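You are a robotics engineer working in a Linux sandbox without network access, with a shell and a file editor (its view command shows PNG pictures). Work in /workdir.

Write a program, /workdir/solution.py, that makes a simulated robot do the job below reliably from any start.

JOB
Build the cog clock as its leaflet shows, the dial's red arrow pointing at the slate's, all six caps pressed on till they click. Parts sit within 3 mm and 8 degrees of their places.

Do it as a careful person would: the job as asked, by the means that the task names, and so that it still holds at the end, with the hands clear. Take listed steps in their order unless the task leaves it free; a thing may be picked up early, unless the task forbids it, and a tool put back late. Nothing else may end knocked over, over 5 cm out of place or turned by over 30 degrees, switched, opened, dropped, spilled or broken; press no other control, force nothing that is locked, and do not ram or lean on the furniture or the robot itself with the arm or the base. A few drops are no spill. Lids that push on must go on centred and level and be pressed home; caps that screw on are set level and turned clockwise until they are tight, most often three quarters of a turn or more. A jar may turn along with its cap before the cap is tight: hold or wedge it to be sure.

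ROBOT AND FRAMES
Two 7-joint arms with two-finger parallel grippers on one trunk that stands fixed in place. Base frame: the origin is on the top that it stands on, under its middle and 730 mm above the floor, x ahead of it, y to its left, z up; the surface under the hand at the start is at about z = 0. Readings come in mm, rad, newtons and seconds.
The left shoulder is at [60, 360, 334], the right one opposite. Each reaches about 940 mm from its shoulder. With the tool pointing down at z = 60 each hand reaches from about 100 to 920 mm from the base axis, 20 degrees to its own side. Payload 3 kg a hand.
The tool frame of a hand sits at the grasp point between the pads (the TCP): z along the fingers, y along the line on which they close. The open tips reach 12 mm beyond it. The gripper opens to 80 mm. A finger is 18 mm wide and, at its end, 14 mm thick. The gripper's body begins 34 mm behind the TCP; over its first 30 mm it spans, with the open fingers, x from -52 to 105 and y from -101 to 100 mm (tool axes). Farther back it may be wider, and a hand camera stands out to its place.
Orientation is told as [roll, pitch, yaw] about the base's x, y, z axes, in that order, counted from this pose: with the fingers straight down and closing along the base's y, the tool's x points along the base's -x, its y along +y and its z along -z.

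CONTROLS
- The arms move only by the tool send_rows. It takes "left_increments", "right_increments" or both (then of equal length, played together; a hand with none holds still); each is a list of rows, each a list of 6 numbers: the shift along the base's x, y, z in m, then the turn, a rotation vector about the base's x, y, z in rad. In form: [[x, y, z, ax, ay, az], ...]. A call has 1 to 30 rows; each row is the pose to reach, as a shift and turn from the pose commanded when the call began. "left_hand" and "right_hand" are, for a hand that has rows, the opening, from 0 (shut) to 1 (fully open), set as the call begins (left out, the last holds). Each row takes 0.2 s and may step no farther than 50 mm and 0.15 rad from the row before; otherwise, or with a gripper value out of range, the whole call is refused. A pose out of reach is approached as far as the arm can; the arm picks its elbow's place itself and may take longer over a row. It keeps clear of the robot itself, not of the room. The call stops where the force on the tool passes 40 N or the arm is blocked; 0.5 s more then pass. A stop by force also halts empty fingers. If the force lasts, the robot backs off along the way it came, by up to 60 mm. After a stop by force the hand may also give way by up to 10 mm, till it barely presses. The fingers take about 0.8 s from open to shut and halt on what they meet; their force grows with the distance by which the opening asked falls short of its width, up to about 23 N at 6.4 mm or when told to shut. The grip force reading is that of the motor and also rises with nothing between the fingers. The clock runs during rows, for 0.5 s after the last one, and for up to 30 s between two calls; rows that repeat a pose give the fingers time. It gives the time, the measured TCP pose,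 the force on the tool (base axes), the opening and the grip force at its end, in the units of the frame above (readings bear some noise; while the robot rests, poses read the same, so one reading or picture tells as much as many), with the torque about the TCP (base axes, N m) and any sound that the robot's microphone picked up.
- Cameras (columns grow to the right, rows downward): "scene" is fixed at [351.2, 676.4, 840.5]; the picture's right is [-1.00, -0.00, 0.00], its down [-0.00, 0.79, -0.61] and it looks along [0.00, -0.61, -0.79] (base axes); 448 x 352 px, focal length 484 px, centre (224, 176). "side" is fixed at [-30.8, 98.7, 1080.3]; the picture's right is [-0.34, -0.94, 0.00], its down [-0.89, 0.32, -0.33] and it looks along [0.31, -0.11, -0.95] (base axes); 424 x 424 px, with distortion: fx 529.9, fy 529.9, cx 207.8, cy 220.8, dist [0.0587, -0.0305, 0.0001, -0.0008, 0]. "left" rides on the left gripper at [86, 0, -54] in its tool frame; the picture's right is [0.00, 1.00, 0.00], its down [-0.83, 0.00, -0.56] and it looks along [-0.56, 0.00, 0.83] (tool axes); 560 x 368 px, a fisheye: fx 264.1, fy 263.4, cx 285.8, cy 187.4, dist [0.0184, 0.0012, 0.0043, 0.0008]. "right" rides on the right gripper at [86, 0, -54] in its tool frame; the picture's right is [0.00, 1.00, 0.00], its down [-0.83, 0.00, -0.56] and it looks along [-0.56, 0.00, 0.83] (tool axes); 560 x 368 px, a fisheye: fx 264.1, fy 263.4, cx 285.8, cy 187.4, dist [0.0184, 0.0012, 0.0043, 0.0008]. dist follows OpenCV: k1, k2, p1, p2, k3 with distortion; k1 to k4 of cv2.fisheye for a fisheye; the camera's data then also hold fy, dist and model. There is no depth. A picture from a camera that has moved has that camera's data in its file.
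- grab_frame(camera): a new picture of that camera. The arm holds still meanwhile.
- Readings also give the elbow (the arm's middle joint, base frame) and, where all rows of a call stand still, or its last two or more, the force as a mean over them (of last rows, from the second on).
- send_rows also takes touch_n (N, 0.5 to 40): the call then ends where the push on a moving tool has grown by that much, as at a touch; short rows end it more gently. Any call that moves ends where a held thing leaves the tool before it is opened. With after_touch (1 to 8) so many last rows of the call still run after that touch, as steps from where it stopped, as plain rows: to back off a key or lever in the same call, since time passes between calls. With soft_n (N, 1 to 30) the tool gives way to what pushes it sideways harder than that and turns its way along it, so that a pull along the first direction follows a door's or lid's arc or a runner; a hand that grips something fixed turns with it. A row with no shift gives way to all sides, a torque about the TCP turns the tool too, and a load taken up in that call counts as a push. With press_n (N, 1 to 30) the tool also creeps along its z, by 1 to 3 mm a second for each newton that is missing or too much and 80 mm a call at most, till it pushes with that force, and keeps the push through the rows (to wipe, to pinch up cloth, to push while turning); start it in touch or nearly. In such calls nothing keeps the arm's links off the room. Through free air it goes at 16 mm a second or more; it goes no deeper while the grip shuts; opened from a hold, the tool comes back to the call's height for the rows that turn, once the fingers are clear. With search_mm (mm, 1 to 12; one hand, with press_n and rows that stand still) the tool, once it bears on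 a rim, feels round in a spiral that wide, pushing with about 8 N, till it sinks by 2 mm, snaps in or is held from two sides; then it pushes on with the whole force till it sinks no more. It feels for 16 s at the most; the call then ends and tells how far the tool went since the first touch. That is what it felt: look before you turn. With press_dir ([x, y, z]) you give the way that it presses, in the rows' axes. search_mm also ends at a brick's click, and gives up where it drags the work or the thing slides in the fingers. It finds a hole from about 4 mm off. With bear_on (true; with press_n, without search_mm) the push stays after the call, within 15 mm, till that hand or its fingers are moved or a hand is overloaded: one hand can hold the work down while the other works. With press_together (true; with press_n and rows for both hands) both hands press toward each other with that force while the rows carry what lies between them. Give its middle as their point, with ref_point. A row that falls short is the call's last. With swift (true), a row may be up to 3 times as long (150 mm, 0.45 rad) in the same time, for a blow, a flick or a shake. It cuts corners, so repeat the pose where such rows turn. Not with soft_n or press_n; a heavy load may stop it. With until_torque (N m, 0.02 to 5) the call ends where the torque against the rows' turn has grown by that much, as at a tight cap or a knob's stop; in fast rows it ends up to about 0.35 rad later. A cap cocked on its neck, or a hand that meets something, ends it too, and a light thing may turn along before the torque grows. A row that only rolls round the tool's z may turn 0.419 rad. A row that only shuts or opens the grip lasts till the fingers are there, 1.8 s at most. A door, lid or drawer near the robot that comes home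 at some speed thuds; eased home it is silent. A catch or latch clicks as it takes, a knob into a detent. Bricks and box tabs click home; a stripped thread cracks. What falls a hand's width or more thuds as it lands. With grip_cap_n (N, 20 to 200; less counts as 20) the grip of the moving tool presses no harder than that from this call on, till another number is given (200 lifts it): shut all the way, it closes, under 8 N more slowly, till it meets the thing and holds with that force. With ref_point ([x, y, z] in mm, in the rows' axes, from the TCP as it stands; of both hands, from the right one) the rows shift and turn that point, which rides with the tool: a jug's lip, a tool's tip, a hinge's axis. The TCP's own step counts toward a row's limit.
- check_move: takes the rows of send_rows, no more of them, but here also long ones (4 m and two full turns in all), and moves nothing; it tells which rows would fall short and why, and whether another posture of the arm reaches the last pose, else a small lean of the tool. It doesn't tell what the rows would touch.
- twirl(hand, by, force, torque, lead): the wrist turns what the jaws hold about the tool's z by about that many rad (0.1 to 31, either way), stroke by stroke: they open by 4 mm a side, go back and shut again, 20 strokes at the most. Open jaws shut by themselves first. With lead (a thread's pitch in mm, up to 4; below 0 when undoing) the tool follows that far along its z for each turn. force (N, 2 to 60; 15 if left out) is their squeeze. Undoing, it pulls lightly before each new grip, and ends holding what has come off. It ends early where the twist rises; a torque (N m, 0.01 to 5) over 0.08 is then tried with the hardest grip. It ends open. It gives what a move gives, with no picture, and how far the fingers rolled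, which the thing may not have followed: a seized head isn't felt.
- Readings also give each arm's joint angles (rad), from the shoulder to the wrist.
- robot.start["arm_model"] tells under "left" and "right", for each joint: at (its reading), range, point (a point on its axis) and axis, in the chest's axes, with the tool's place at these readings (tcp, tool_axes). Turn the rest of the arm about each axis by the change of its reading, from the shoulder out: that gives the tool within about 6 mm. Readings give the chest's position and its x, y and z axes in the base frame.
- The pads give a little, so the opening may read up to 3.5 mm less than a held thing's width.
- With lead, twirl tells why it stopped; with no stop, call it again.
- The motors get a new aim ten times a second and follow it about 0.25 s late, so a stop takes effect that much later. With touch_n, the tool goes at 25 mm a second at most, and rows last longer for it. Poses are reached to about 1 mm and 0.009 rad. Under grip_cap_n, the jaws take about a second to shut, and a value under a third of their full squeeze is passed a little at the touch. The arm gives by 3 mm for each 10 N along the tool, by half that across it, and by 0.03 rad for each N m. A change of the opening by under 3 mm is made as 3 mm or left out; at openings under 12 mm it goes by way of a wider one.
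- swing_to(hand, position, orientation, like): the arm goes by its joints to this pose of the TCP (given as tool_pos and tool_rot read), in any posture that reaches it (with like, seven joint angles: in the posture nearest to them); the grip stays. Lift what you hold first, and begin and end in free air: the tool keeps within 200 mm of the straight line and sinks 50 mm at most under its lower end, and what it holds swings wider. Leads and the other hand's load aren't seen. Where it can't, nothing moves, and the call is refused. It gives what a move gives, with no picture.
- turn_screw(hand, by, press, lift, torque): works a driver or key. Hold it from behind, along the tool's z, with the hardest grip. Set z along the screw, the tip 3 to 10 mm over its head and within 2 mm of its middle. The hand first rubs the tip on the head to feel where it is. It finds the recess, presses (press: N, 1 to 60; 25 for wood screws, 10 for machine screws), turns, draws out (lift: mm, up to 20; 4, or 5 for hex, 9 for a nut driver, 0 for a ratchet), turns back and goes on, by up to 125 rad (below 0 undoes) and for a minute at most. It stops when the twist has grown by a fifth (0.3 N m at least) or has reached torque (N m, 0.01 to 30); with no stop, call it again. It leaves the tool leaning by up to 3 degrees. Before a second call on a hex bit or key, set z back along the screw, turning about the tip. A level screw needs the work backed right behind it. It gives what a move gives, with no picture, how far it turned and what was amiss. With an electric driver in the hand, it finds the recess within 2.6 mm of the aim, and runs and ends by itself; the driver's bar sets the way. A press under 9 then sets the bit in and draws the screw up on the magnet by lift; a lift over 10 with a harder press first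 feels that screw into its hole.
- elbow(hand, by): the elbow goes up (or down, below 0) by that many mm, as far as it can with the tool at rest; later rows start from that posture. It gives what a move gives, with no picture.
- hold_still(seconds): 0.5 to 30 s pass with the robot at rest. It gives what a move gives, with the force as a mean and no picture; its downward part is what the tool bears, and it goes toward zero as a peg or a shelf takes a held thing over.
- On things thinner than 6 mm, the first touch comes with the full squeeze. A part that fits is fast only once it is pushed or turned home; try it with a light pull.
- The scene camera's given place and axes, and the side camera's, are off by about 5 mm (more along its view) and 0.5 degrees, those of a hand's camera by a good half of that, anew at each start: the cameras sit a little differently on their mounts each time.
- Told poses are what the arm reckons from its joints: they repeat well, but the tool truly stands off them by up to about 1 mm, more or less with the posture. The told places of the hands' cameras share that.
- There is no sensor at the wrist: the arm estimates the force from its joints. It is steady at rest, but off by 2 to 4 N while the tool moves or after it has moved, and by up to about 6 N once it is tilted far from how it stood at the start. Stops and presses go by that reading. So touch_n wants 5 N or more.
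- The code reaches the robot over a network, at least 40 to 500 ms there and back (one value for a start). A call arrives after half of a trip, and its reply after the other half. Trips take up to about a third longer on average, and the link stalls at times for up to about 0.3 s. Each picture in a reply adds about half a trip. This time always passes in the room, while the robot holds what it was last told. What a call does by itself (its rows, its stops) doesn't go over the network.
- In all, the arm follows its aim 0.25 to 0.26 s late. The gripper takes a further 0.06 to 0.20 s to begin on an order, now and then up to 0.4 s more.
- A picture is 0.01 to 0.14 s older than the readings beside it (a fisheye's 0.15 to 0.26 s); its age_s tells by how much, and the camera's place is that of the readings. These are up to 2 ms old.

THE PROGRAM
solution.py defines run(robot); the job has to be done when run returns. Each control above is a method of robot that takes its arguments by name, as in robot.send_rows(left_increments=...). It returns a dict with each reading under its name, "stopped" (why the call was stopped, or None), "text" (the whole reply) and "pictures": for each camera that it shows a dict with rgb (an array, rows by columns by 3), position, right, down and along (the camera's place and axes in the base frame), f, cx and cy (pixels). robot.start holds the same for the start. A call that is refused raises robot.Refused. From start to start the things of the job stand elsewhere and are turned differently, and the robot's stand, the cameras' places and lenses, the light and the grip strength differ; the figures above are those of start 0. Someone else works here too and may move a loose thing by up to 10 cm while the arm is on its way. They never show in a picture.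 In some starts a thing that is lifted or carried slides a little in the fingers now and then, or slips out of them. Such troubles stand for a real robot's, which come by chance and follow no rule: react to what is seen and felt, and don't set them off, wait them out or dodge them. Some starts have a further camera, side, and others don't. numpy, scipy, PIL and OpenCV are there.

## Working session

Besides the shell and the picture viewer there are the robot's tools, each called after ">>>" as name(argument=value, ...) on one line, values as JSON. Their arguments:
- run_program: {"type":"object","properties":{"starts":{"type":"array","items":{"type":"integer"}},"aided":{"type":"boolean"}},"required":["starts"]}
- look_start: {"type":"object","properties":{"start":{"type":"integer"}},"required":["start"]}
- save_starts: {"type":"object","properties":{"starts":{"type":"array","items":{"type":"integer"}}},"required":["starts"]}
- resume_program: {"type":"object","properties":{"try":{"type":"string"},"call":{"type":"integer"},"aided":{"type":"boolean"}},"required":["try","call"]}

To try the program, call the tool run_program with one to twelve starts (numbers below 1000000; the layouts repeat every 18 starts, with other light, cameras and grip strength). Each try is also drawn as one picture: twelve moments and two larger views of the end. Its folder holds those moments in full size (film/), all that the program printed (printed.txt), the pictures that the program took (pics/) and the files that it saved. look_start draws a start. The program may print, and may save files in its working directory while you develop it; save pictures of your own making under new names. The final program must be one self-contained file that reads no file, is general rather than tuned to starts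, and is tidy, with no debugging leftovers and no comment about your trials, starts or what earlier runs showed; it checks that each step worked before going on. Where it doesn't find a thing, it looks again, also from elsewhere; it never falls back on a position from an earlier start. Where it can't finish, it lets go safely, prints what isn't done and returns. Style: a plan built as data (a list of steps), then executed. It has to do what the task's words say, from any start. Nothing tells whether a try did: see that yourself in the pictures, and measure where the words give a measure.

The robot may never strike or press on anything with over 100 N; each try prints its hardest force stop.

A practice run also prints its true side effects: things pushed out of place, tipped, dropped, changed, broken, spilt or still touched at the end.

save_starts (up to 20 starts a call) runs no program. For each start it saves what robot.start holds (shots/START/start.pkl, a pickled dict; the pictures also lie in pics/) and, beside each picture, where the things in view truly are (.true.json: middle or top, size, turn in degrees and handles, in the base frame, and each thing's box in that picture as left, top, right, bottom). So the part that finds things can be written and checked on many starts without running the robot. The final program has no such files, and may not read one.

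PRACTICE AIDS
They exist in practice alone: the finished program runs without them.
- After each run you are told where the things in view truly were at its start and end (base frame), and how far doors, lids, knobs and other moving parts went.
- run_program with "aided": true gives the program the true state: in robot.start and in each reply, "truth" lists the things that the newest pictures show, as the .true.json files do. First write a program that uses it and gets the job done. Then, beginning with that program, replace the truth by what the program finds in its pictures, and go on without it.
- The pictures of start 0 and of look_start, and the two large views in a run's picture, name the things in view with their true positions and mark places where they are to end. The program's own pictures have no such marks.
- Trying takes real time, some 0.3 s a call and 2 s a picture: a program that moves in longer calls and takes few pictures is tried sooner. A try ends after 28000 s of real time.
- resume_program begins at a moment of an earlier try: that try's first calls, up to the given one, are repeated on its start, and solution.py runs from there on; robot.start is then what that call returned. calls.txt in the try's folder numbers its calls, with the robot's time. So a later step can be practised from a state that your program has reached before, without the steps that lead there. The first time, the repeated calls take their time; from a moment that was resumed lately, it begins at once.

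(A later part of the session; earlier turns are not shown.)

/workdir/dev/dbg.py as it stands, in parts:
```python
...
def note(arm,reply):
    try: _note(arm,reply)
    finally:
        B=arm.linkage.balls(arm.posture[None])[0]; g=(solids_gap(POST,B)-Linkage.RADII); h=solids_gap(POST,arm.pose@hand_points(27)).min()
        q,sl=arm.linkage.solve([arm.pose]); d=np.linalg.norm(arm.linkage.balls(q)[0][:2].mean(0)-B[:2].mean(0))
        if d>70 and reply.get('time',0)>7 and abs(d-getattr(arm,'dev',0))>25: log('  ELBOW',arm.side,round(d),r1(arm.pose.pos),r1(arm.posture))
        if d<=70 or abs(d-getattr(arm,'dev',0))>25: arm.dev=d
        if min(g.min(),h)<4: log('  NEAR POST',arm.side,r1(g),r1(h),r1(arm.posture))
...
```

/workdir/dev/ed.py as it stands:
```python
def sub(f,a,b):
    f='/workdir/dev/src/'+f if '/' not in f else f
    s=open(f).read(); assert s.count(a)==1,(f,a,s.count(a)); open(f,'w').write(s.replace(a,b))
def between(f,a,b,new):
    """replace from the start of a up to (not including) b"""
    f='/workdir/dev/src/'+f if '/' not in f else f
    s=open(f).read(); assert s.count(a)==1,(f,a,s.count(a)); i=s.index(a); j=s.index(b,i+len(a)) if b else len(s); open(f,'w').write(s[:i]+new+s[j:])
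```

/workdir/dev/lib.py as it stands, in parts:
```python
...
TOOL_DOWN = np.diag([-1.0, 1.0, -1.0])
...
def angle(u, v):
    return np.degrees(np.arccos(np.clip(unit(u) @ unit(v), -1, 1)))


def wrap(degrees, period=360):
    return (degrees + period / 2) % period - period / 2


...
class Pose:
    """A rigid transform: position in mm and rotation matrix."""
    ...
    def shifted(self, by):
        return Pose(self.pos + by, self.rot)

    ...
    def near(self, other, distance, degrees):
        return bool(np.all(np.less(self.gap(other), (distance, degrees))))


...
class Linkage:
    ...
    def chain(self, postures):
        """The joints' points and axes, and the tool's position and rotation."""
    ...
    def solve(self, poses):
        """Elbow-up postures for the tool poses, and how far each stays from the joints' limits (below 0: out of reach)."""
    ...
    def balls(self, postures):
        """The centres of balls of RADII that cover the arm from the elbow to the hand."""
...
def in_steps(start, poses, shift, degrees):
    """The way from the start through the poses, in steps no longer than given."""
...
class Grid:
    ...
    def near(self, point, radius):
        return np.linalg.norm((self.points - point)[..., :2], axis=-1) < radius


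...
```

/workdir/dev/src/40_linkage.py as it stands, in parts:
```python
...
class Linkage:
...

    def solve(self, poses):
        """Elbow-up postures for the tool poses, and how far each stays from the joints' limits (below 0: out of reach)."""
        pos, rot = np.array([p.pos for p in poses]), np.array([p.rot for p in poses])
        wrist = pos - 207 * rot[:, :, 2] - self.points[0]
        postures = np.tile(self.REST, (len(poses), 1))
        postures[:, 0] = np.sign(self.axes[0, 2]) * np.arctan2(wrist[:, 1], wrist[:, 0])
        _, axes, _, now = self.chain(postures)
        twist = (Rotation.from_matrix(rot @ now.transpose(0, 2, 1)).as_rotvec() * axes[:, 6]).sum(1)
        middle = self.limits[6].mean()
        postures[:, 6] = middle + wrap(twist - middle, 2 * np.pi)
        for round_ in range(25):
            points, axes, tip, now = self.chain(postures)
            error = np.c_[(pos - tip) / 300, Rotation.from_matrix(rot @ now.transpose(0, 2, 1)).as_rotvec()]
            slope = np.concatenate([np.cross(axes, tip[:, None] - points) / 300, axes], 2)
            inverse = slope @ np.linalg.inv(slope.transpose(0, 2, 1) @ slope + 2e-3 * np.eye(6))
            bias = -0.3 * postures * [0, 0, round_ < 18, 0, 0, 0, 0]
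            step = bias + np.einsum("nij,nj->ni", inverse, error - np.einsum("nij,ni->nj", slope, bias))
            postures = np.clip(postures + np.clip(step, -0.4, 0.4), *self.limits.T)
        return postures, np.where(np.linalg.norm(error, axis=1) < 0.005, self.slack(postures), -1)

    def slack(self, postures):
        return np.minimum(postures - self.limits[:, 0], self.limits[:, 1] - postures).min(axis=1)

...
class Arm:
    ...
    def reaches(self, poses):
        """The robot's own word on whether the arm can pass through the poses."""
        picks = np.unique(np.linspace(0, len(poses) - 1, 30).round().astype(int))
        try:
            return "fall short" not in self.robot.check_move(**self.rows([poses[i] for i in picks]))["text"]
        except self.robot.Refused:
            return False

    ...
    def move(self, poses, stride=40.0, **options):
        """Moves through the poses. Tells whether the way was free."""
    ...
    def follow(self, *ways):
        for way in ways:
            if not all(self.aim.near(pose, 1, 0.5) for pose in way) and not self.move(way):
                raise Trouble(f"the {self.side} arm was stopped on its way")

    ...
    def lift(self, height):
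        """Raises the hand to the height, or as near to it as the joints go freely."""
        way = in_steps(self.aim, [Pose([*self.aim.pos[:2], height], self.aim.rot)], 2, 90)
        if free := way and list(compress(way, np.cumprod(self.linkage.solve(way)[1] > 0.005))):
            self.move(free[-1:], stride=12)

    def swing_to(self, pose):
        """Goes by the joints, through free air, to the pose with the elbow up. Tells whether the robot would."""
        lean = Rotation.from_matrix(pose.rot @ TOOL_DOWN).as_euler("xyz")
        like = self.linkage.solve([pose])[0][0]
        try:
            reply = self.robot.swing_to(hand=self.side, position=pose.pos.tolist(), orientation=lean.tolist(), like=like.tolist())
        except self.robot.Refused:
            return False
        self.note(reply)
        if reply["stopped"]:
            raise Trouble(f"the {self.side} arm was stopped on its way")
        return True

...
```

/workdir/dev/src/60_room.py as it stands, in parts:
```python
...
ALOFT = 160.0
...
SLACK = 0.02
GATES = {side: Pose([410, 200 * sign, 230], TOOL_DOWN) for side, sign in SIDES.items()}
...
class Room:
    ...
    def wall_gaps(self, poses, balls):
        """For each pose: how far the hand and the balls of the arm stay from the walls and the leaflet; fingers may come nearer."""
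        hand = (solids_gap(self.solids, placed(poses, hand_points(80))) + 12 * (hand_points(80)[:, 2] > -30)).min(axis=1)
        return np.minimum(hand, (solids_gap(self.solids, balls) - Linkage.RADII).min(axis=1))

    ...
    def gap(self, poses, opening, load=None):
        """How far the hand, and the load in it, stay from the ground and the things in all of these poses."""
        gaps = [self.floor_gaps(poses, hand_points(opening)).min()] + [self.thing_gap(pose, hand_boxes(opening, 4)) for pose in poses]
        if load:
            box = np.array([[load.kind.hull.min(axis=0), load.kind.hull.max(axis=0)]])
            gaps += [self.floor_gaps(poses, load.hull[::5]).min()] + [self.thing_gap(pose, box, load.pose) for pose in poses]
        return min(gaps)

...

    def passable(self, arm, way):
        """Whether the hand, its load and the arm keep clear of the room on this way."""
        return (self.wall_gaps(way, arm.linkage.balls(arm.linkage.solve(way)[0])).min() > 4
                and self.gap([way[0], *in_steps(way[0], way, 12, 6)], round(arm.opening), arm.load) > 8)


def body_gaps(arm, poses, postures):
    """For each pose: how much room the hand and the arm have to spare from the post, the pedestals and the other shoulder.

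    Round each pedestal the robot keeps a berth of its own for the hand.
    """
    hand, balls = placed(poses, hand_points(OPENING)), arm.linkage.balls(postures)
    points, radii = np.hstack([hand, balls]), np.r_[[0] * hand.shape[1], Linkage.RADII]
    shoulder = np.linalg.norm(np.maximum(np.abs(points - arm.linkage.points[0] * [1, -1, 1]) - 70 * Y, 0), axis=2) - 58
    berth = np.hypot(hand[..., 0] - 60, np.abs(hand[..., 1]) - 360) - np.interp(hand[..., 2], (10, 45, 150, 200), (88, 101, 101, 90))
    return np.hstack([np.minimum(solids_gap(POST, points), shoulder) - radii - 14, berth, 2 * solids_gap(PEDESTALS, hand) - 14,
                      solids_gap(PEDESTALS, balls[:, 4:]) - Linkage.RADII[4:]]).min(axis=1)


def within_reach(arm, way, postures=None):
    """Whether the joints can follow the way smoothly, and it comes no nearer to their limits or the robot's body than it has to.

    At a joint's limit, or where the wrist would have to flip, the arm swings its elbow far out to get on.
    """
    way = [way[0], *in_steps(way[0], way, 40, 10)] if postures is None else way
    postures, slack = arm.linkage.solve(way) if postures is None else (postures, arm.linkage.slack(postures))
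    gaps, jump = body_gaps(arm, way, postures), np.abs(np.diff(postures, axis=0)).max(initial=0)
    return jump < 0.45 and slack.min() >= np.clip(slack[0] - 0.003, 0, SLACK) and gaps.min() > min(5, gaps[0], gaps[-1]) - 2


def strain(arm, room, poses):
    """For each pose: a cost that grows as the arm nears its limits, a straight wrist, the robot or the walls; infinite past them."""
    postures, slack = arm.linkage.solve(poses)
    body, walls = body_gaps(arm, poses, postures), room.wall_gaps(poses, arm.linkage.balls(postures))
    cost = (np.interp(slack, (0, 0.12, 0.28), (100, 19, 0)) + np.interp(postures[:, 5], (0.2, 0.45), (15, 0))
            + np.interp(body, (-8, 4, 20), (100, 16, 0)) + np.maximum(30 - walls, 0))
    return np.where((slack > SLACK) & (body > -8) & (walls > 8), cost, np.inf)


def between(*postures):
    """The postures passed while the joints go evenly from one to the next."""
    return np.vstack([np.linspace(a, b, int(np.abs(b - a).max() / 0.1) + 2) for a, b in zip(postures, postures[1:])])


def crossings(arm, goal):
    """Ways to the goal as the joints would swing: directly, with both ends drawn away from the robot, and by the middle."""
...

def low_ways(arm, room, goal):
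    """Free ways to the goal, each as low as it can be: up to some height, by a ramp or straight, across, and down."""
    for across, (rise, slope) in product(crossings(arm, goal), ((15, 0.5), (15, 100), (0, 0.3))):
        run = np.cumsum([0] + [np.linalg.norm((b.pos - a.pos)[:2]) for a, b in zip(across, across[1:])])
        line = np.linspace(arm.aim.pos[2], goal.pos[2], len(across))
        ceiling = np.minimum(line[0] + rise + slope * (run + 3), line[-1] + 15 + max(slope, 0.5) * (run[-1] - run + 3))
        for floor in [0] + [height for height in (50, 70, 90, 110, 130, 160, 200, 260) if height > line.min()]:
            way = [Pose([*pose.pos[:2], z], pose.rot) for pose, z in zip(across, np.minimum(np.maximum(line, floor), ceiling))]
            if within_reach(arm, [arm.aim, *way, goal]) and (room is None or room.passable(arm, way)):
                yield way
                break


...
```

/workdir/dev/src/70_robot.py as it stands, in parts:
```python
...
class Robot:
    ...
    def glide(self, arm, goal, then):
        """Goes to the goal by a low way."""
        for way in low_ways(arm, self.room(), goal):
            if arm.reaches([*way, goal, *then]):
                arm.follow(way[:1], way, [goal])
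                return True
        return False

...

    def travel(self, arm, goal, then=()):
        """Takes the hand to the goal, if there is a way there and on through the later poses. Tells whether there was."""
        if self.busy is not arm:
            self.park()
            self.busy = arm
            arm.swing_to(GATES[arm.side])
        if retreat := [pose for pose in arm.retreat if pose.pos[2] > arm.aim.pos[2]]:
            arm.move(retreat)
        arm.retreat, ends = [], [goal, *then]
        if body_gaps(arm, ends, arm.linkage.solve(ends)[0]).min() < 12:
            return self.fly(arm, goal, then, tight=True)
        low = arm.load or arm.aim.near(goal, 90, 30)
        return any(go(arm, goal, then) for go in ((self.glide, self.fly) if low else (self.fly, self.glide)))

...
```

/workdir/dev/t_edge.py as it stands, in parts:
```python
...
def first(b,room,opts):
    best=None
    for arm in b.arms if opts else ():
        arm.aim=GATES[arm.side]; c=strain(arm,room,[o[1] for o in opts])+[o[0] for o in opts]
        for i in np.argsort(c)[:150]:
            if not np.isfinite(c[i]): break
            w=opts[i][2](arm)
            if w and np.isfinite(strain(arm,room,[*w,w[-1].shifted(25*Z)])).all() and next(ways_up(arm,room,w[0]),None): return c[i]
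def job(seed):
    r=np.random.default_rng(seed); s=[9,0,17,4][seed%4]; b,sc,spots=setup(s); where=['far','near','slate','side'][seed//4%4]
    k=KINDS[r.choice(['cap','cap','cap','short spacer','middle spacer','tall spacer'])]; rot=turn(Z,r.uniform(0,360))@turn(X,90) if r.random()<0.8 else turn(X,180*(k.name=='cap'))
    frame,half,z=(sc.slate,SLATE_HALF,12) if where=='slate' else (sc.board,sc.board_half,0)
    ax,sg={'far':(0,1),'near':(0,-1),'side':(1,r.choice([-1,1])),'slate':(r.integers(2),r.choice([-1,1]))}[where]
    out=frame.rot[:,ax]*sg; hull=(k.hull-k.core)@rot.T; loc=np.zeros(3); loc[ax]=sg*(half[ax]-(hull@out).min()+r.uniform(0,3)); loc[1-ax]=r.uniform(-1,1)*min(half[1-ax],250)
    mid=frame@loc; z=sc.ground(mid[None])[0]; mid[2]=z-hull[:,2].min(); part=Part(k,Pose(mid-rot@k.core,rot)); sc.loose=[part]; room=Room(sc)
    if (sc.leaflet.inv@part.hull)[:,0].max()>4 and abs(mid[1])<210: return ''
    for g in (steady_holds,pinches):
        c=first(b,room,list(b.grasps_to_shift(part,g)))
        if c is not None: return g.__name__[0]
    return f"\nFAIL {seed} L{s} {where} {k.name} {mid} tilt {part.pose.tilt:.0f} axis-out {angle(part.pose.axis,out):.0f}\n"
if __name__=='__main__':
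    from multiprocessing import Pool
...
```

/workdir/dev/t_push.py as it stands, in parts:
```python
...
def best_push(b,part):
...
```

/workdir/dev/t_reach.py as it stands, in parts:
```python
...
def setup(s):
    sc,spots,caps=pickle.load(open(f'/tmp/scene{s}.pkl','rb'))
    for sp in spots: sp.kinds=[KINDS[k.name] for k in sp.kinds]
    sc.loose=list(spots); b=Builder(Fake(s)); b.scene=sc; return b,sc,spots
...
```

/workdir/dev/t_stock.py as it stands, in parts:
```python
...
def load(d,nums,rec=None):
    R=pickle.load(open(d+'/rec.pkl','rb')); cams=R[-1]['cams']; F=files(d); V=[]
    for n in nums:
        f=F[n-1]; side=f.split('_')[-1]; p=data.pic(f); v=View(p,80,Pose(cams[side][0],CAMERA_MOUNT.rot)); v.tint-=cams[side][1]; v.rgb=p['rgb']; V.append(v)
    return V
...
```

```bash
cd /workdir && grep -v '^GO' runs/028_start3/log.txt | cut -c1-170 | head -20; grep '^GO' runs/028_start3/log.txt | awk '{printf "%s:%s:%s ", substr($3,1,1), $(NF-1), $NF}'; cat > dev/t_moves.py <<'EOF'
from t_reach import *
np.set_printoptions(precision=2)
b,sc,spots=setup(3); A={a.side:a for a in b.arms}
def elbow(L,q): return L.balls(np.array([q]))[0][:2].mean(0)
for run in sys.argv[1].split(','):
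  for n,side,q0,poses,q1,end in pickle.load(open(f'/workdir/runs/{run}/moves.pkl','rb')):
    L=A[side].linkage; W=[Pose(*p) for p in poses]; W=[W[0],*in_steps(W[0],W,40,10)]; Q,S=L.solve(W)
    d0=np.linalg.norm(elbow(L,q0)-elbow(L,Q[0])); d1=np.linalg.norm(elbow(L,q1)-elbow(L,L.solve([Pose(*end)])[0][0]))
    if d1-d0>float(sys.argv[2]): print(run,n,side,round(d0),round(d1),'jump',np.abs(np.diff(Q,axis=0)).max().round(2),'\n  q0',q0,'\n  q1',q1,'\n  Q1',Q[-1],'\n  lo',Q.min(0),'\n  hi',Q.max(0))
EOF
cd dev; python t_moves.py 028_start3 40 | head -70
```

```text
 stock 33 18 slate [366.2, -0.9, 24.0] -90.0
  ELBOW left 73 [224.7, -157.2, 140.4] [0.5, 0.3, 0.7, 2.4, -0.5, 0.3, -2.9]
  ELBOW left 75 [482.1, -9.8, 140.1] [1.3, 0.5, -0.6, 2.0, 0.4, 1.0, 0.2]
  ELBOW right 89 [457.1, 204.9, 118.7] [0.5, 0.8, 0.6, 1.6, -0.5, 0.9, -2.3]
  # 217 check (row 24: the arm would meet the other arm; short by 6.0 mm and 0.105 rad; another posture 
  # 218 check (row 24: the arm would meet the other arm; short by 6.0 mm and 0.105 rad; another posture 
  # 219 check (row 24: the arm would meet the other arm; short by 6.0 mm and 0.105 rad; another posture 
  # 220 check (row 24: the arm would meet the other arm; short by 5.0 mm and 0.087 rad; another posture 
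  # 221 check (row 24: the arm would meet the other arm; short by 5.0 mm and 0.087 rad; another posture 
  # 222 check (row 24: the arm would meet the other arm; short by 5.0 mm and 0.087 rad; another posture 
  # 223 check (row 28: the arm would meet the other arm; short by 11.0 mm and 0.035 rad; another posture
  # 224 check (row 28: the arm would meet the other arm; short by 11.0 mm and 0.035 rad; another posture
  # 225 check (row 28: the arm would meet the other arm; short by 11.0 mm and 0.035 rad; another posture
  # 229 check (row 5: the arm would meet the other arm; short by 30.0 mm and 0.0 rad; another posture of
  # 230 check (row 8: the arm would meet the other arm; short by 22.0 mm and 0.0 rad; another posture of
  # 231 check (row 8: the arm would meet the other arm; short by 22.0 mm and 0.0 rad; another posture of
  # 232 check (row 8: the arm would meet the other arm; short by 22.0 mm and 0.0 rad; another posture of
  # 233 check (row 8: the arm would meet the other arm; short by 22.0 mm and 0.0 rad; another posture of
  # 234 check (row 8: the arm would meet the other arm; short by 22.0 mm and 0.0 rad; another posture of
  # 235 check (row 8: the arm would meet the other arm; short by 22.0 mm and 0.0 rad; another posture of
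t:9:0.4s g:73:0.1s g:19:0.1s g:28:0.1s g:39:0.1s g:18:0.1s g:62:0.1s g:14:0.1s g:26:0.1s g:2:0.1s g:50:0.1s g:13:0.1s g:34:0.1s g:46:0.1s g:26:0.1s g:15:0.1s g:44:0.1s g:1:0.2s g:5:0.1s g:49:0.1s g:7:0.1s g:1:0.1s g:1:0.1s g:13:0.1s g:9:0.1s g:6:0.1s g:24:0.1s g:21:0.1s g:5:0.1s g:1:0.1s g:4:0.1s g:26:0.1s g:9:0.1s g:1:0.1s g:48:0.1s g:2:0.1s g:0:0.1s g:13:0.1s g:53:0.1s g:21:0.1s g:26:0.1s g:20:0.2s g:27:0.1s g:75:0.1s g:6:0.2s t:3:0.4s g:101:0.1s g:32:0.1s g:40:0.1s g:20:0.1s g:16:0.1s g:21:0.1s g:5:0.1s g:50:0.1s g:36:0.2s g:4:0.1s g:38:0.1s f:38:1.8s g:66:0.1s g:34:0.1s g:27:0.1s g:18:0.1s g:11:0.2s f:0:1.1s g:1:0.1s g:21:0.1s g:7:0.1s g:10:0.1s g:2:0.1s g:4:0.1s g:18:0.1s g:3:0.1s g:5:0.1s g:30:0.1s g:20:0.1s g:118:0.2s g:82:0.1s g:7:0.1s g:27:0.1s g:2:0.1s g:3:0.1s g:0:0.1s g:42:0.1s g:35:0.2s g:13:0.1s g:5:0.1s g:5:0.1s g:2:0.1s g:52:0.2s g:24:0.1s 028_start3 45 left 9 73 jump 0.1 
  q0 [ 0.81  0.14  0.15  2.6  -1.61  0.17 -1.21] 
  q1 [ 0.51  0.33  0.69  2.37 -0.5   0.35 -2.91] 
  Q1 [ 1.26  0.24  0.    2.39  0.08  0.3  -3.33] 
  lo [ 1.02  0.13 -0.06  2.39 -1.6   0.14 -3.33] 
  hi [ 1.26  0.24  0.    2.6   0.08  0.3  -1.21]
028_start3 62 left 18 62 jump 0.11 
  q0 [ 1.66 -0.13 -0.42  2.85  0.4   0.41  1.26] 
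  q1 [ 1.17  0.46 -0.52  2.06  0.09  1.1  -0.4 ] 
  Q1 [ 0.68  0.41 -0.    2.06 -0.15  1.1  -0.23] 
  lo [ 0.68 -0.11 -0.    2.06 -0.15  0.44 -0.23] 
  hi [1.26 0.41 0.01 2.85 0.51 1.1  1.19]
028_start3 71 left 2 50 jump 0.06 
  q0 [ 0.96 -0.01 -0.67  2.73  0.87  0.57  0.86] 
  q1 [ 1.12  0.49 -0.41  1.95  0.45  0.92  0.59] 
  Q1 [0.73 0.45 0.   1.96 0.21 0.87 0.74] 
  lo [ 0.28 -0.01  0.    1.96  0.21  0.57  0.74] 
  hi [0.73 0.45 0.01 2.73 0.88 0.87 0.87]
028_start3 92 left 5 49 jump 0.07 
  q0 [ 0.69 -0.13  0.11  2.88 -0.51  0.39 -1.32] 
  q1 [ 1.12  0.38  0.1   2.3  -1.04  0.06 -2.08] 
  Q1 [ 1.52  0.37 -0.23  2.39 -0.39 -0.05 -2.59] 
  lo [ 0.8  -0.13 -0.23  2.39 -0.54 -0.05 -2.59] 
  hi [ 1.52  0.37 -0.    2.88 -0.39  0.4  -1.3 ]
028_start3 130 left 1 48 jump 0.1 
  q0 [ 0.41  0.19 -0.03  2.36 -0.16  0.77 -0.46] 
  q1 [0.88 0.55 0.44 2.03 1.   0.65 0.99] 
  Q1 [1.22 0.5  0.07 2.01 1.19 0.78 0.91] 
  lo [ 0.39  0.19 -0.    2.01 -0.17  0.77 -0.46] 
  hi [1.22 0.5  0.07 2.36 1.19 0.79 0.91]
028_start3 150 left 27 75 jump 0.05 
  q0 [ 1.5   0.17 -0.54  2.51 -0.7   0.53 -1.08] 
  q1 [ 1.26  0.5  -0.61  1.97  0.44  1.04  0.17] 
  Q1 [0.69 0.42 0.   1.98 0.11 0.98 0.39] 
  lo [ 0.69  0.16 -0.02  1.98 -0.83  0.59 -1.  ] 
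  hi [0.97 0.42 0.   2.49 0.11 0.98 0.39]
028_start3 173 right 3 89 jump 0.1 
  q0 [ 0.79  0.52  0.02  1.88 -0.01  0.74  0.4 ] 
  q1 [ 0.47  0.8   0.59  1.6  -0.53  0.92 -2.27] 
  Q1 [ 0.96  0.69  0.    1.63  0.    0.83 -2.57] 
  lo [ 0.8   0.52  0.    1.63  0.    0.74 -2.57] 
  hi [0.96 0.69 0.   1.88 0.   0.83 0.39]
028_start3 195 right 5 50 jump 0.12 
  q0 [ 1.18  0.03 -0.45  2.64  0.03  0.47 -0.58] 
  q1 [ 1.22  0.74 -0.36  1.55  0.74  1.14  0.87] 
  Q1 [0.93 0.71 0.01 1.57 0.48 1.04 1.  ] 
  lo [ 0.72  0.03 -0.    1.57 -0.01  0.48 -0.56] 
  hi [0.93 0.71 0.01 2.64 0.48 1.04 1.  ]
028_start3 264 right 20 74 jump 0.1 
  q0 [0.74 1.07 0.24 1.11 0.74 0.81 1.43] 
  q1 [ 0.56  0.91  0.48  1.46 -0.16  0.5  -1.22] 
  Q1 [ 0.93  0.84  0.03  1.44  0.46  0.55 -1.58] 
  lo [ 0.85  0.84  0.03  1.1   0.46  0.55 -1.58] 
  hi [0.93 1.06 0.06 1.44 0.93 0.88 1.38]
028_start3 265 right 74 118 jump 0.11 
  q0 [ 0.56  0.91  0.48  1.46 -0.16  0.5  -1.22] 
  q1 [ 0.38  0.89  0.66  1.6  -0.86  0.47 -2.79] 
  Q1 [ 0.95  0.73  0.02  1.65  0.16  0.33 -3.42] 
  lo [ 0.93  0.73  0.02  1.45  0.16  0.33 -3.42] 
  hi [ 0.95  0.84  0.03  1.65  0.46  0.54 -1.57]
028_start3 273 right 4 78 jump 0.11 
  q0 [ 0.93  0.73  0.04  1.66  0.11  0.32 -3.39] 
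  q1 [ 1.53  0.81 -0.57  1.49  0.28  1.31 -0.68] 
  Q1 [ 1.1   0.72 -0.    1.49 -0.12  1.3  -0.46] 
  lo [ 0.95  0.7  -0.    1.49 -0.12  0.33 -3.42] 
  hi [ 1.1   0.73  0.02  1.65  0.16  1.3  -0.46]
028_start3 292 right 1 42 jump 0.1 
  q0 [ 0.89  0.23 -0.02  2.31 -0.63  0.79 -0.89] 
  q1 [ 0.93  0.46  0.25  2.08 -0.88  0.3  -2.04] 
  Q1 [ 1.25  0.44 -0.07  2.11 -0.59  0.21 -2.22] 
```

```bash
cd /workdir/dev && cat > t_ik.py <<'EOF'
from t_reach import *
from scipy.optimize import least_squares
np.set_printoptions(precision=3)
b,sc,spots=setup(3); A={a.side:a for a in b.arms}
M=pickle.load(open('/workdir/runs/028_start3/moves.pkl','rb'))
def prep(side):
    m=[x for x in M if x[1]==side and Pose(*x[5]).near(Pose(*x[3][-1]),5,3)]; N=31
    P=np.zeros((len(m),N,3)); R=np.zeros((len(m),N,3,3)); on=np.zeros((len(m),N))
    for i,x in enumerate(m):
        for k in range(N): P[i,k],R[i,k]=x[3][min(k+1,len(x[3])-1)]; on[i,k]=k+1<len(x[3])
    return A[side].linkage,np.array([x[2] for x in m]),np.array([x[4] for x in m]),P,R,on
D=[prep(s) for s in A]
def track(L,q,P,R,on,w,k,rest,its=2):
    q=q.copy(); W=np.diag(w)
    for t in range(P.shape[1]):
        for _ in range(its):
            pts,ax,tip,now=L.chain(q)
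            e=np.c_[(P[:,t]-tip)/300,Rotation.from_matrix(R[:,t]@now.transpose(0,2,1)).as_rotvec()]
            J=np.concatenate([np.cross(ax,tip[:,None]-pts)/300,ax],2)
            inv=W@J@np.linalg.inv(J.transpose(0,2,1)@W@J+1e-4*np.eye(6))
            bias=-k*(q-rest)*on[:,t,None]/its
            q=np.clip(q+bias+np.einsum('nij,nj->ni',inv,e-np.einsum('nij,ni->nj',J,bias)),*L.limits.T)
    return q
def res(x,mode):
    w=np.r_[1,np.exp(x[:6])] if mode&1 else np.ones(7); k=x[6:13] if mode&2 else np.full(7,x[6]); rest=x[13:20]
    return np.concatenate([(track(L,q0,P,R,on,w,k,rest*(1 if i==0 else np.array([-1,1,-1,1,-1,1,1])*1))-q1)[:,2] for i,(L,q0,q1,P,R,on) in enumerate(D)])
x0=np.r_[np.zeros(6),np.zeros(7),0,0.2,0,2.3,0,.65,-.8]
print(len(res(x0,0)),'j3 rms',np.std(np.concatenate([d[2][:,2] for d in D])),'change',np.std(np.concatenate([d[2][:,2]-d[1][:,2] for d in D])),'minnorm',np.std(res(x0,0)))
for mode in (0,3):
    r=least_squares(res,x0+np.r_[np.zeros(6),[.02]*7,np.zeros(7)],args=(mode,),loss='soft_l1',f_scale=.05,max_nfev=12); print(mode,np.std(r.fun),np.abs(r.fun).max(),np.median(np.abs(r.fun)),np.exp(r.x[:6]),r.x[6:13],r.x[13:])
EOF
timeout 550 python t_ik.py
```

```text
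129 j3 rms 0.3604333265968887 change 0.25291038745509714 minnorm 0.031137911646729497
0 0.029386870388699724 0.10864336708524791 0.014929127037585088 [1. 1. 1. 1. 1. 1.] [0.001 0.02  0.02  0.02  0.02  0.02  0.02 ] [ 0.001  0.202 -0.001  2.301  0.019  0.647 -0.816]
3 0.027359266254883084 0.09714753906931617 0.012699993232980378 [1.215 0.918 0.666 0.971 1.165 0.961] [ 0.001  0.003  0.    -0.031  0.003  0.017 -0.   ] [-0.067  0.205  0.047  2.302  0.163  0.638 -0.775]
```

```bash
cd /workdir && cat > /tmp/e.py <<'EOF'
from ed import *
between('40_linkage.py','''    def solve(self, poses):''','''    def slack(self, postures):''','''    def nearer(self, postures, pos, rot, bias):
        """The postures after a step toward the tool's aims, as near to the bias as it can be, and how far off they were."""
        points, axes, tip, now = self.chain(postures)
        error = np.c_[(pos - tip) / 300, Rotation.from_matrix(rot @ now.transpose(0, 2, 1)).as_rotvec()]
        slope = np.concatenate([np.cross(axes, tip[:, None] - points) / 300, axes], 2)
        inverse = slope @ np.linalg.inv(slope.transpose(0, 2, 1) @ slope + 2e-3 * np.eye(6))
        step = bias + np.einsum("nij,nj->ni", inverse, error - np.einsum("nij,ni->nj", slope, bias))
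        return np.clip(postures + np.clip(step, -0.4, 0.4), *self.limits.T), np.linalg.norm(error, axis=1)

    def solve(self, poses):
        """Elbow-up postures for the tool poses, and how far each stays from the joints' limits (below 0: out of reach)."""
        pos, rot = np.array([p.pos for p in poses]), np.array([p.rot for p in poses])
        wrist = pos - 207 * rot[:, :, 2] - self.points[0]
        postures = np.tile(self.REST, (len(poses), 1))
        postures[:, 0] = np.sign(self.axes[0, 2]) * np.arctan2(wrist[:, 1], wrist[:, 0])
        _, axes, _, now = self.chain(postures)
        twist = (Rotation.from_matrix(rot @ now.transpose(0, 2, 1)).as_rotvec() * axes[:, 6]).sum(1)
        middle = self.limits[6].mean()
        postures[:, 6] = middle + wrap(twist - middle, 2 * np.pi)
        for round_ in range(25):
            postures, error = self.nearer(postures, pos, rot, -0.3 * postures * [0, 0, round_ < 18, 0, 0, 0, 0])
        return postures, np.where(error < 0.005, self.slack(postures), -1)

    def track(self, posture, poses):
        """The postures passed as the arm follows rows from a posture: it turns its joints as little as it can."""
        postures = [posture[None]]
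        for pose in poses:
            halfway, _ = self.nearer(postures[-1], pose.pos, pose.rot, 0 * postures[0])
            postures.append(self.nearer(halfway, pose.pos, pose.rot, 0 * postures[0])[0])
        return np.vstack(postures)

''')
between('40_linkage.py','''        way = in_steps(self.aim, [Pose([*self.aim.pos[:2], height], self.aim.rot)], 2, 90)''','''        lean = Rotation.from_matrix(pose.rot @ TOOL_DOWN)''','''        way = in_steps(self.aim, [Pose([*self.aim.pos[:2], height], self.aim.rot)], 3, 90)
        if free := list(compress(way, np.cumprod(self.linkage.slack(self.linkage.track(self.posture, way)[1:]) > 0.01))):
            self.move(free[-1:], stride=12)

    def swing_to(self, pose, like=None):
        """Goes by the joints, through free air, to the pose: elbow up, or like a given posture. Tells whether the robot would."""
''')
sub('40_linkage.py','''        like = self.linkage.solve([pose])[0][0]
''','''        like = self.linkage.solve([pose])[0][0] if like is None else like
''')
between('60_room.py','''    def passable(self, arm, way):''','''def body_gaps''','''    def passable(self, arm, way):
        """Whether the hand and its load keep well clear of the ground and the things on this way."""
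        return self.gap([way[0], *in_steps(way[0], way, 12, 6)], round(arm.opening), arm.load) > 8


''')
between('60_room.py','def within_reach(arm','def strain(','''def within_reach(arm, room, postures):
    """Whether the arm, passing these postures, keeps its elbow up and stays off its limits, the robot's body and the walls.

    It may leave a tight place, but not go farther into it.
    """
    poses, slack, swivel = arm.linkage.poses(postures), arm.linkage.slack(postures), np.abs(postures[:, 2])
    body = body_gaps(arm, poses, postures)
    walls = room.wall_gaps(poses, arm.linkage.balls(postures)) if room else [np.inf]
    return (slack.min() >= np.clip(slack[0] - 0.003, 0, SLACK) and swivel.max() < max(0.9, swivel[0] + 0.2)
            and min(body) > min(5, body[0]) - 2 and min(walls) > min(6, walls[0]) - 2)


''')
between('60_room.py','def low_ways(arm',None,'''def low_ways(arm, room, goal, then):
    """Free ways to the goal and on, each as low as it can be: up to some height, by a ramp or straight, across, and down."""
    for across, (rise, slope) in product(crossings(arm, goal), ((15, 0.5), (15, 100), (0, 0.3))):
        run = np.cumsum([0] + [np.linalg.norm((b.pos - a.pos)[:2]) for a, b in zip(across, across[1:])])
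        line = np.linspace(arm.aim.pos[2], goal.pos[2], len(across))
        ceiling = np.minimum(line[0] + rise + slope * (run + 3), line[-1] + 15 + max(slope, 0.5) * (run[-1] - run + 3))
        for floor in [0] + [height for height in (50, 70, 90, 110, 130, 160, 200, 260) if height > line.min()]:
            way = [Pose([*pose.pos[:2], z], pose.rot) for pose, z in zip(across, np.minimum(np.maximum(line, floor), ceiling))]
            if room is None or room.passable(arm, way):
                if within_reach(arm, room, arm.linkage.track(arm.posture, in_steps(arm.aim, [*way, goal, *then], 40, 10))):
                    yield way
                    break


def ways_up(arm, room, pose, posture):
    """Free ways from the pose and posture up into open air, where the arm can swing, each with the posture that it ends in."""
    climb = max(ALOFT - pose.pos[2], 0)
    tops = [pose.shifted(share * (GATES[arm.side].pos - pose.pos) * (X + Y) + climb * Z) for share in (0, 0.2, 0.4, 0.6, 0.8)]
    *postures, gate = arm.linkage.solve([*tops, GATES[arm.side]])[0]
    blocked = [not within_reach(arm, room, between(top, gate)) for top in postures]
    costs = strain(arm, room, tops) + 2 * np.arange(len(tops)) + 200 * np.array(blocked)
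    for i, rise in product(np.argsort(costs), (15, 45, ALOFT, 0)):
        start, corner = (pose.shifted(min(height, rise, climb) * Z) for height in (15, ALOFT))
        way = [start, *in_steps(start, [corner, tops[i]], 40, 10)]
        if np.isfinite(costs[i]) and (i or rise == 15):
            postures = arm.linkage.track(posture, way)
            if within_reach(arm, room, postures) and room.passable(arm, way):
                yield way, postures[-1]
''')
between('70_robot.py','''        for way in low_ways(arm, self.room(), goal):''','''    def travel(self''','''        for way in low_ways(arm, self.room(), goal, then):
            if arm.reaches([*way, goal, *then]):
                arm.follow(way[:1], way, [goal])
                return True
        return False

    def fly(self, arm, goal, then, tight=False):
        """Goes up, swings across by the joints, which also sets the elbow right, and goes down to the goal."""
        room = self.room()
        rise, top = next(ways_up(arm, room, goal, arm.linkage.solve([goal])[0][0]) if room else iter(()), (None, None))
        if not rise:
            return False
        down, across = [*rise[::-1], goal], arm.linkage.poses(between(arm.posture, top))
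        if tight and not arm.reaches([*across, *down, *then]) and arm.reaches(across):
            return False
        if not (up := next((way for way, _ in islice(ways_up(arm, room, arm.aim, arm.posture), 6) if arm.reaches(way)), None)):
            return False
        arm.follow(up)
        postures = between(arm.posture, top)
        direct = within_reach(arm, room, postures) and room.passable(arm, arm.linkage.poses(postures))
        if (direct or arm.swing_to(GATES[arm.side])) and arm.swing_to(down[0], top) and arm.reaches([*down, *then]):
            arm.retreat = rise if tight else []
            arm.follow(down[:-1], [goal])
            return True
        return False

''')
for f in ('t_opts','t_edge','t_push'):
    s=open(f'/workdir/dev/{f}.py').read().replace('ways_up(arm,room,w[0])','ways_up(arm,room,w[0],arm.linkage.solve(w[:1])[0][0])'); open(f'/workdir/dev/{f}.py','w').write(s)
sub('/workdir/dev/dbg.py',"if d>70 and","if d>140 and"); sub('/workdir/dev/dbg.py',"if d<=70 or","if d<=140 or")
EOF
PYTHONPATH=/workdir/dev python /tmp/e.py && python dev/build.py dev/dbg.py && cd dev && cat > /tmp/t.py <<'EOF'
import sys; sys.path.insert(0,'/workdir/dev')
from t_moves import *
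E=[]
for run in ['028_start3']:
  t=time.time()
  for n,side,q0,poses,q1,end in pickle.load(open(f'/workdir/runs/{run}/moves.pkl','rb')):
    L=A[side].linkage; W=[Pose(*p) for p in poses]; Q=L.track(q0,W[1:]); E.append((np.linalg.norm(elbow(L,Q[-1])-elbow(L,q1)),np.abs(Q[-1]-q1).max()))
print(np.percentile(E,[50,90,100],axis=0),(time.time()-t)/len(E))
EOF
python /tmp/t.py 028_start3 1000; timeout 560 python t_edge.py $(seq 0 47)
```

```text
[[ 1.25  0.02]
 [ 4.    0.05]
 [11.07  0.12]] 0.007726556570955025
ps
FAIL 3 L4 far middle spacer [531. -33.   8.] tilt 90 axis-out 162
pspssppp
FAIL 12 L9 side short spacer [ 255. -377.    5.] tilt 0 axis-out 90
spspp
FAIL 19 L4 far short spacer [527. -95.   5.] tilt 0 axis-out 90
psppppsp
FAIL 28 L9 side short spacer [155. 378.   5.] tilt 0 axis-out 90
FAIL 29 L0 side tall spacer [ 198. -388.    8.] tilt 90 axis-out 173
p
FAIL 31 L4 side short spacer [200. 381.   8.] tilt 90 axis-out 62
ppsppp
FAIL 38 L17 near cap [ 131. -282.    8.] tilt 90 axis-out 11
psppppp
FAIL 46 L17 side short spacer [169. 330.   8.] tilt 90 axis-out 82
s
```

```bash
cd /workdir/dev && python - <<'EOF'
s=open('t_edge.py').read()
s=s.replace("from t_reach import *","from t_reach import *\nfrom t_push import best_push").replace('''axis-out {angle(part.pose.axis,out):.0f}\\n"''','''axis-out {angle(part.pose.axis,out):.0f} push {best_push(b,part)[:70]}\\n"''')
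open('t_edge.py','w').write(s)
EOF
timeout 560 python t_edge.py 3 12 19 28 29 31 38 46
```

```text
FAIL 3 L4 far middle spacer [531. -33.   8.] tilt 90 axis-out 162 push 28 
FAIL 12 L9 side short spacer [ 255. -377.    5.] tilt 0 axis-out 90 push 19 
FAIL 19 L4 far short spacer [527. -95.   5.] tilt 0 axis-out 90 push 4 
FAIL 28 L9 side short spacer [155. 378.   5.] tilt 0 axis-out 90 push 49 
FAIL 29 L0 side tall spacer [ 198. -388.    8.] tilt 90 axis-out 173 push 230 l c-5 d[  0. -22.   0.] t45 | l c-3 d[ -0. -22.   0.] t30 | r c5 d
FAIL 31 L4 side short spacer [200. 381.   8.] tilt 90 axis-out 62 push 240 l c-1 d[-11.  19.   0.] t45 | l c3 d[-6. 21.  0.] t45 | r c-14 d[ 
FAIL 38 L17 near cap [ 131. -282.    8.] tilt 90 axis-out 11 push 230 
FAIL 46 L17 side short spacer [169. 330.   8.] tilt 90 axis-out 82 push 240 
```

>>> run_program(starts=[0,10,9,5], aided=true)

```text
start 0: the program ran to its end; ended at 1520 s after 1120 calls; force stops 0; side effects: none; picture: runs/029_start0/film.png
truly, at the start (base frame, mm): slate plaque middle [361.0, 34.0, 52.0], turned -4.0 degrees; big brass wheel middle [384.0, 304.0, 18.0], turned 28.0 degrees; copper wheel middle [486.0, 318.0, 18.0], turned 174.0 degrees; short spacer middle [205.0, 263.0, 17.0], turned -36.0 degrees; big steel wheel middle [543.0, -335.0, 13.0], turned -148.0 degrees; teal wheel middle [423.0, -290.0, 18.0], turned 10.0 degrees; short spacer middle [212.0, 296.0, 17.0], turned 179.0 degrees; small brass wheel middle [505.0, 210.0, 18.0], turned -4.0 degrees; middle spacer middle [271.0, 327.0, 22.0], turned -117.0 degrees; tall spacer middle [155.0, 176.0, 15.0], turned -78.0 degrees; clock dial middle [335.0, -292.0, 18.0], turned -90.0 degrees; hour hand middle [284.0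, -117.0, 17.0], turned -49.0 degrees; minute hand middle [185.0, -56.0, 5.0], turned 90.0 degrees; pearl cap middle [195.0, 126.0, 18.0], turned -55.0 degrees; pearl cap middle [197.0, -199.0, 18.0], turned -54.0 degrees; pearl cap middle [217.0, 198.0, 18.0], turned 56.0 degrees
truly, at the end (base frame, mm): slate plaque middle [359.0, 35.0, 52.0], turned -4.0 degrees; big brass wheel middle [297.0, 69.0, 30.0], turned 116.0 degrees; copper wheel middle [282.0, 16.0, 40.0], turned 140.0 degrees; short spacer middle [438.0, 47.0, 29.0], turned -43.0 degrees; big steel wheel middle [419.0, -3.0, 30.0], turned -5.0 degrees; teal wheel middle [438.0, 47.0, 40.0], turned -4.0 degrees; short spacer middle [282.0, 16.0, 29.0], turned 94.0 degrees; small brass wheel middle [412.0, 83.0, 50.0], turned -5.0 degrees; middle spacer middle [412.0, 83.0, 34.0], turned -124.0 degrees; tall spacer middle [360.0, 35.0, 39.0], turned -86.0 degrees; clock dial middle [359.0, 35.0, 60.0], turned -3.0 degrees; hour hand middle [350.0, 41.0, 71.0], turned 54.0 degrees; minute hand middle [374.0, 42.0, 80.0], turned -64.0 degrees; pearl cap middle [413.0, 84.0, 62.0], turned -60.0 degrees; pearl cap middle [359.0, 35.0, 91.0], turned -61.0 degrees; pearl cap middle [419.0, -3.0, 42.0], turned 79.0 degrees
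big steel wheel: the big steel wheel slipped out of the fingers
big steel wheel: the big steel wheel slipped out of the fingers
dial: the dial slipped out of the fingers
The clock is built.

start 10: the program ran to its end; ended at 1757 s after 1231 calls; force stops 0; side effects: none; picture: runs/029_start10/film.png
truly, at the start (base frame, mm): slate plaque middle [397.0, -93.0, 52.0], turned 12.0 degrees; big brass wheel middle [344.0, 86.0, 18.0], turned 6.0 degrees; copper wheel middle [497.0, 187.0, 18.0], turned 2.0 degrees; short spacer middle [182.0, 313.0, 8.0], turned 94.0 degrees; big steel wheel middle [523.0, -344.0, 17.0], turned -45.0 degrees; teal wheel middle [422.0, -323.0, 18.0], turned 119.0 degrees; short spacer middle [257.0, 288.0, 17.0], turned 127.0 degrees; small brass wheel middle [353.0, 267.0, 18.0], turned 19.0 degrees; middle spacer middle [290.0, 403.0, 10.0], turned -54.0 degrees; tall spacer middle [299.0, 301.0, 27.0], turned 78.0 degrees; clock dial middle [307.0, -277.0, 18.0], turned 92.0 degrees; hour hand middle [237.0, 97.0, 17.0], turned -40.0 degrees; minute hand middle [136.0, -55.0, 5.0], turned 127.0 degrees; pearl cap middle [125.0, 136.0, 6.0], turned -97.0 degrees; pearl cap middle [205.0, -188.0, 18.0], turned 77.0 degrees; pearl cap middle [260.0, 231.0, 18.0], turned 53.0 degrees
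truly, at the end (base frame, mm): slate plaque middle [400.0, -92.0, 52.0], turned 12.0 degrees; big brass wheel middle [331.0, -75.0, 30.0], turned -48.0 degrees; copper wheel middle [330.0, -131.0, 40.0], turned 13.0 degrees; short spacer middle [473.0, -59.0, 29.0], turned 24.0 degrees; big steel wheel middle [468.0, -112.0, 30.0], turned 84.0 degrees; teal wheel middle [472.0, -59.0, 40.0], turned 102.0 degrees; short spacer middle [331.0, -131.0, 29.0], turned 79.0 degrees; small brass wheel middle [438.0, -30.0, 50.0], turned 13.0 degrees; middle spacer middle [438.0, -30.0, 34.0], turned -40.0 degrees; tall spacer middle [400.0, -92.0, 39.0], turned 80.0 degrees; clock dial middle [400.0, -92.0, 60.0], turned 13.0 degrees; hour hand middle [389.0, -88.0, 71.0], turned 71.0 degrees; minute hand middle [412.0, -80.0, 80.0], turned -48.0 degrees; pearl cap middle [472.0, -59.0, 52.0], turned -100.0 degrees; pearl cap middle [467.0, -112.0, 42.0], turned 74.0 degrees; pearl cap middle [438.0, -30.0, 62.0], turned 56.0 degrees
short spacer: the fingers did not close on the hub of the short spacer
The clock is built.

start 9: the program ran to its end; ended at 2371 s after 1701 calls; force stops 1, the hardest at 40 N; side effects: none; picture: runs/029_start9/film.png
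truly, at the start (base frame, mm): slate plaque middle [315.0, 0.0, 52.0], turned -90.0 degrees; big brass wheel middle [330.0, 300.0, 18.0], turned -123.0 degrees; copper wheel middle [402.0, 171.0, 18.0], turned -103.0 degrees; short spacer middle [153.0, 156.0, 17.0], turned -19.0 degrees; big steel wheel middle [457.0, -331.0, 18.0], turned -93.0 degrees; teal wheel middle [427.0, -235.0, 18.0], turned -17.0 degrees; short spacer middle [158.0, 200.0, 17.0], turned -77.0 degrees; small brass wheel middle [315.0, 190.0, 18.0], turned -90.0 degrees; middle spacer middle [131.0, 248.0, 10.0], turned -68.0 degrees; tall spacer middle [103.0, 168.0, 15.0], turned 104.0 degrees; clock dial middle [259.0, -278.0, 18.0], turned 155.0 degrees; hour hand middle [112.0, 46.0, 5.0], turned -128.0 degrees; minute hand middle [173.0, -52.0, 17.0], turned -167.0 degrees; pearl cap middle [63.0, 159.0, 6.0], turned -140.0 degrees; pearl cap middle [187.0, -144.0, 18.0], turned 114.0 degrees; pearl cap middle [-29.0, 111.0, 6.0], turned -106.0 degrees
truly, at the end (base frame, mm): slate plaque middle [316.0, 2.0, 52.0], turned -90.0 degrees; big brass wheel middle [346.0, 67.0, 30.0], turned -90.0 degrees; copper wheel middle [292.0, 79.0, 40.0], turned -162.0 degrees; short spacer middle [292.0, 79.0, 29.0], turned 95.0 degrees; big steel wheel middle [282.0, -59.0, 30.0], turned -90.0 degrees; teal wheel middle [333.0, -75.0, 40.0], turned 1.0 degrees; short spacer middle [333.0, -75.0, 29.0], turned -78.0 degrees; small brass wheel middle [368.0, -47.0, 50.0], turned -90.0 degrees; middle spacer middle [368.0, -47.0, 34.0], turned -92.0 degrees; tall spacer middle [316.0, 3.0, 39.0], turned 101.0 degrees; clock dial middle [316.0, 3.0, 60.0], turned -91.0 degrees; hour hand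 middle [322.0, 12.0, 71.0], turned -32.0 degrees; minute hand middle [324.0, -12.0, 80.0], turned -149.0 degrees; pearl cap middle [292.0, 78.0, 52.0], turned -163.0 degrees; pearl cap middle [282.0, -60.0, 42.0], turned 68.0 degrees; pearl cap middle [333.0, -75.0, 52.0], turned -165.0 degrees
big steel wheel: the big steel wheel slipped out of the fingers
cap: the fingers met something on their way to the cap
hour hand: the hour hand slipped out of the fingers
hour hand: the hour hand does not show where it was
hour hand: the hour hand slipped out of the fingers
The clock is built.

start 5: the program ran to its end; ended at 1441 s after 1036 calls; force stops 0; side effects: none; picture: runs/029_start5/film.png
truly, at the start (base frame, mm): slate plaque middle [344.0, -32.0, 52.0], turned 19.0 degrees; big brass wheel middle [425.0, 274.0, 18.0], turned 164.0 degrees; copper wheel middle [454.0, 160.0, 18.0], turned -91.0 degrees; short spacer middle [260.0, 113.0, 17.0], turned 157.0 degrees; big steel wheel middle [510.0, -338.0, 17.0], turned 80.0 degrees; teal wheel middle [343.0, -238.0, 18.0], turned 146.0 degrees; short spacer middle [281.0, 306.0, 17.0], turned -166.0 degrees; small brass wheel middle [377.0, 181.0, 18.0], turned 141.0 degrees; middle spacer middle [240.0, 342.0, 10.0], turned -160.0 degrees; tall spacer middle [149.0, 239.0, 15.0], turned 11.0 degrees; clock dial middle [293.0, -366.0, 18.0], turned -169.0 degrees; hour hand middle [138.0, -25.0, 5.0], turned -89.0 degrees; minute hand middle [137.0, 34.0, 5.0], turned 117.0 degrees; pearl cap middle [249.0, 149.0, 18.0], turned 130.0 degrees; pearl cap middle [181.0, -181.0, 18.0], turned -90.0 degrees; pearl cap middle [216.0, 196.0, 18.0], turned 137.0 degrees
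truly, at the end (base frame, mm): slate plaque middle [345.0, -29.0, 52.0], turned 19.0 degrees; big brass wheel middle [275.0, -20.0, 30.0], turned -161.0 degrees; copper wheel middle [280.0, -75.0, 40.0], turned -124.0 degrees; short spacer middle [280.0, -75.0, 29.0], turned 113.0 degrees; big steel wheel middle [414.0, -41.0, 30.0], turned 162.0 degrees; teal wheel middle [413.0, 12.0, 40.0], turned -161.0 degrees; short spacer middle [413.0, 12.0, 29.0], turned -43.0 degrees; small brass wheel middle [376.0, 37.0, 50.0], turned 139.0 degrees; middle spacer middle [375.0, 37.0, 34.0], turned -167.0 degrees; tall spacer middle [344.0, -28.0, 39.0], turned 57.0 degrees; clock dial middle [345.0, -28.0, 60.0], turned 19.0 degrees; hour hand middle [334.0, -26.0, 71.0], turned 76.0 degrees; minute hand middle [355.0, -16.0, 79.0], turned -40.0 degrees; pearl cap middle [414.0, -41.0, 42.0], turned 137.0 degrees; pearl cap middle [345.0, -29.0, 91.0], turned -85.0 degrees; pearl cap middle [274.0, -21.0, 42.0], turned 116.0 degrees
big steel wheel: the big steel wheel slipped out of the fingers
big brass wheel: the big brass wheel slipped out of the fingers
dial: the dial slipped out of the fingers
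The clock is built.
```

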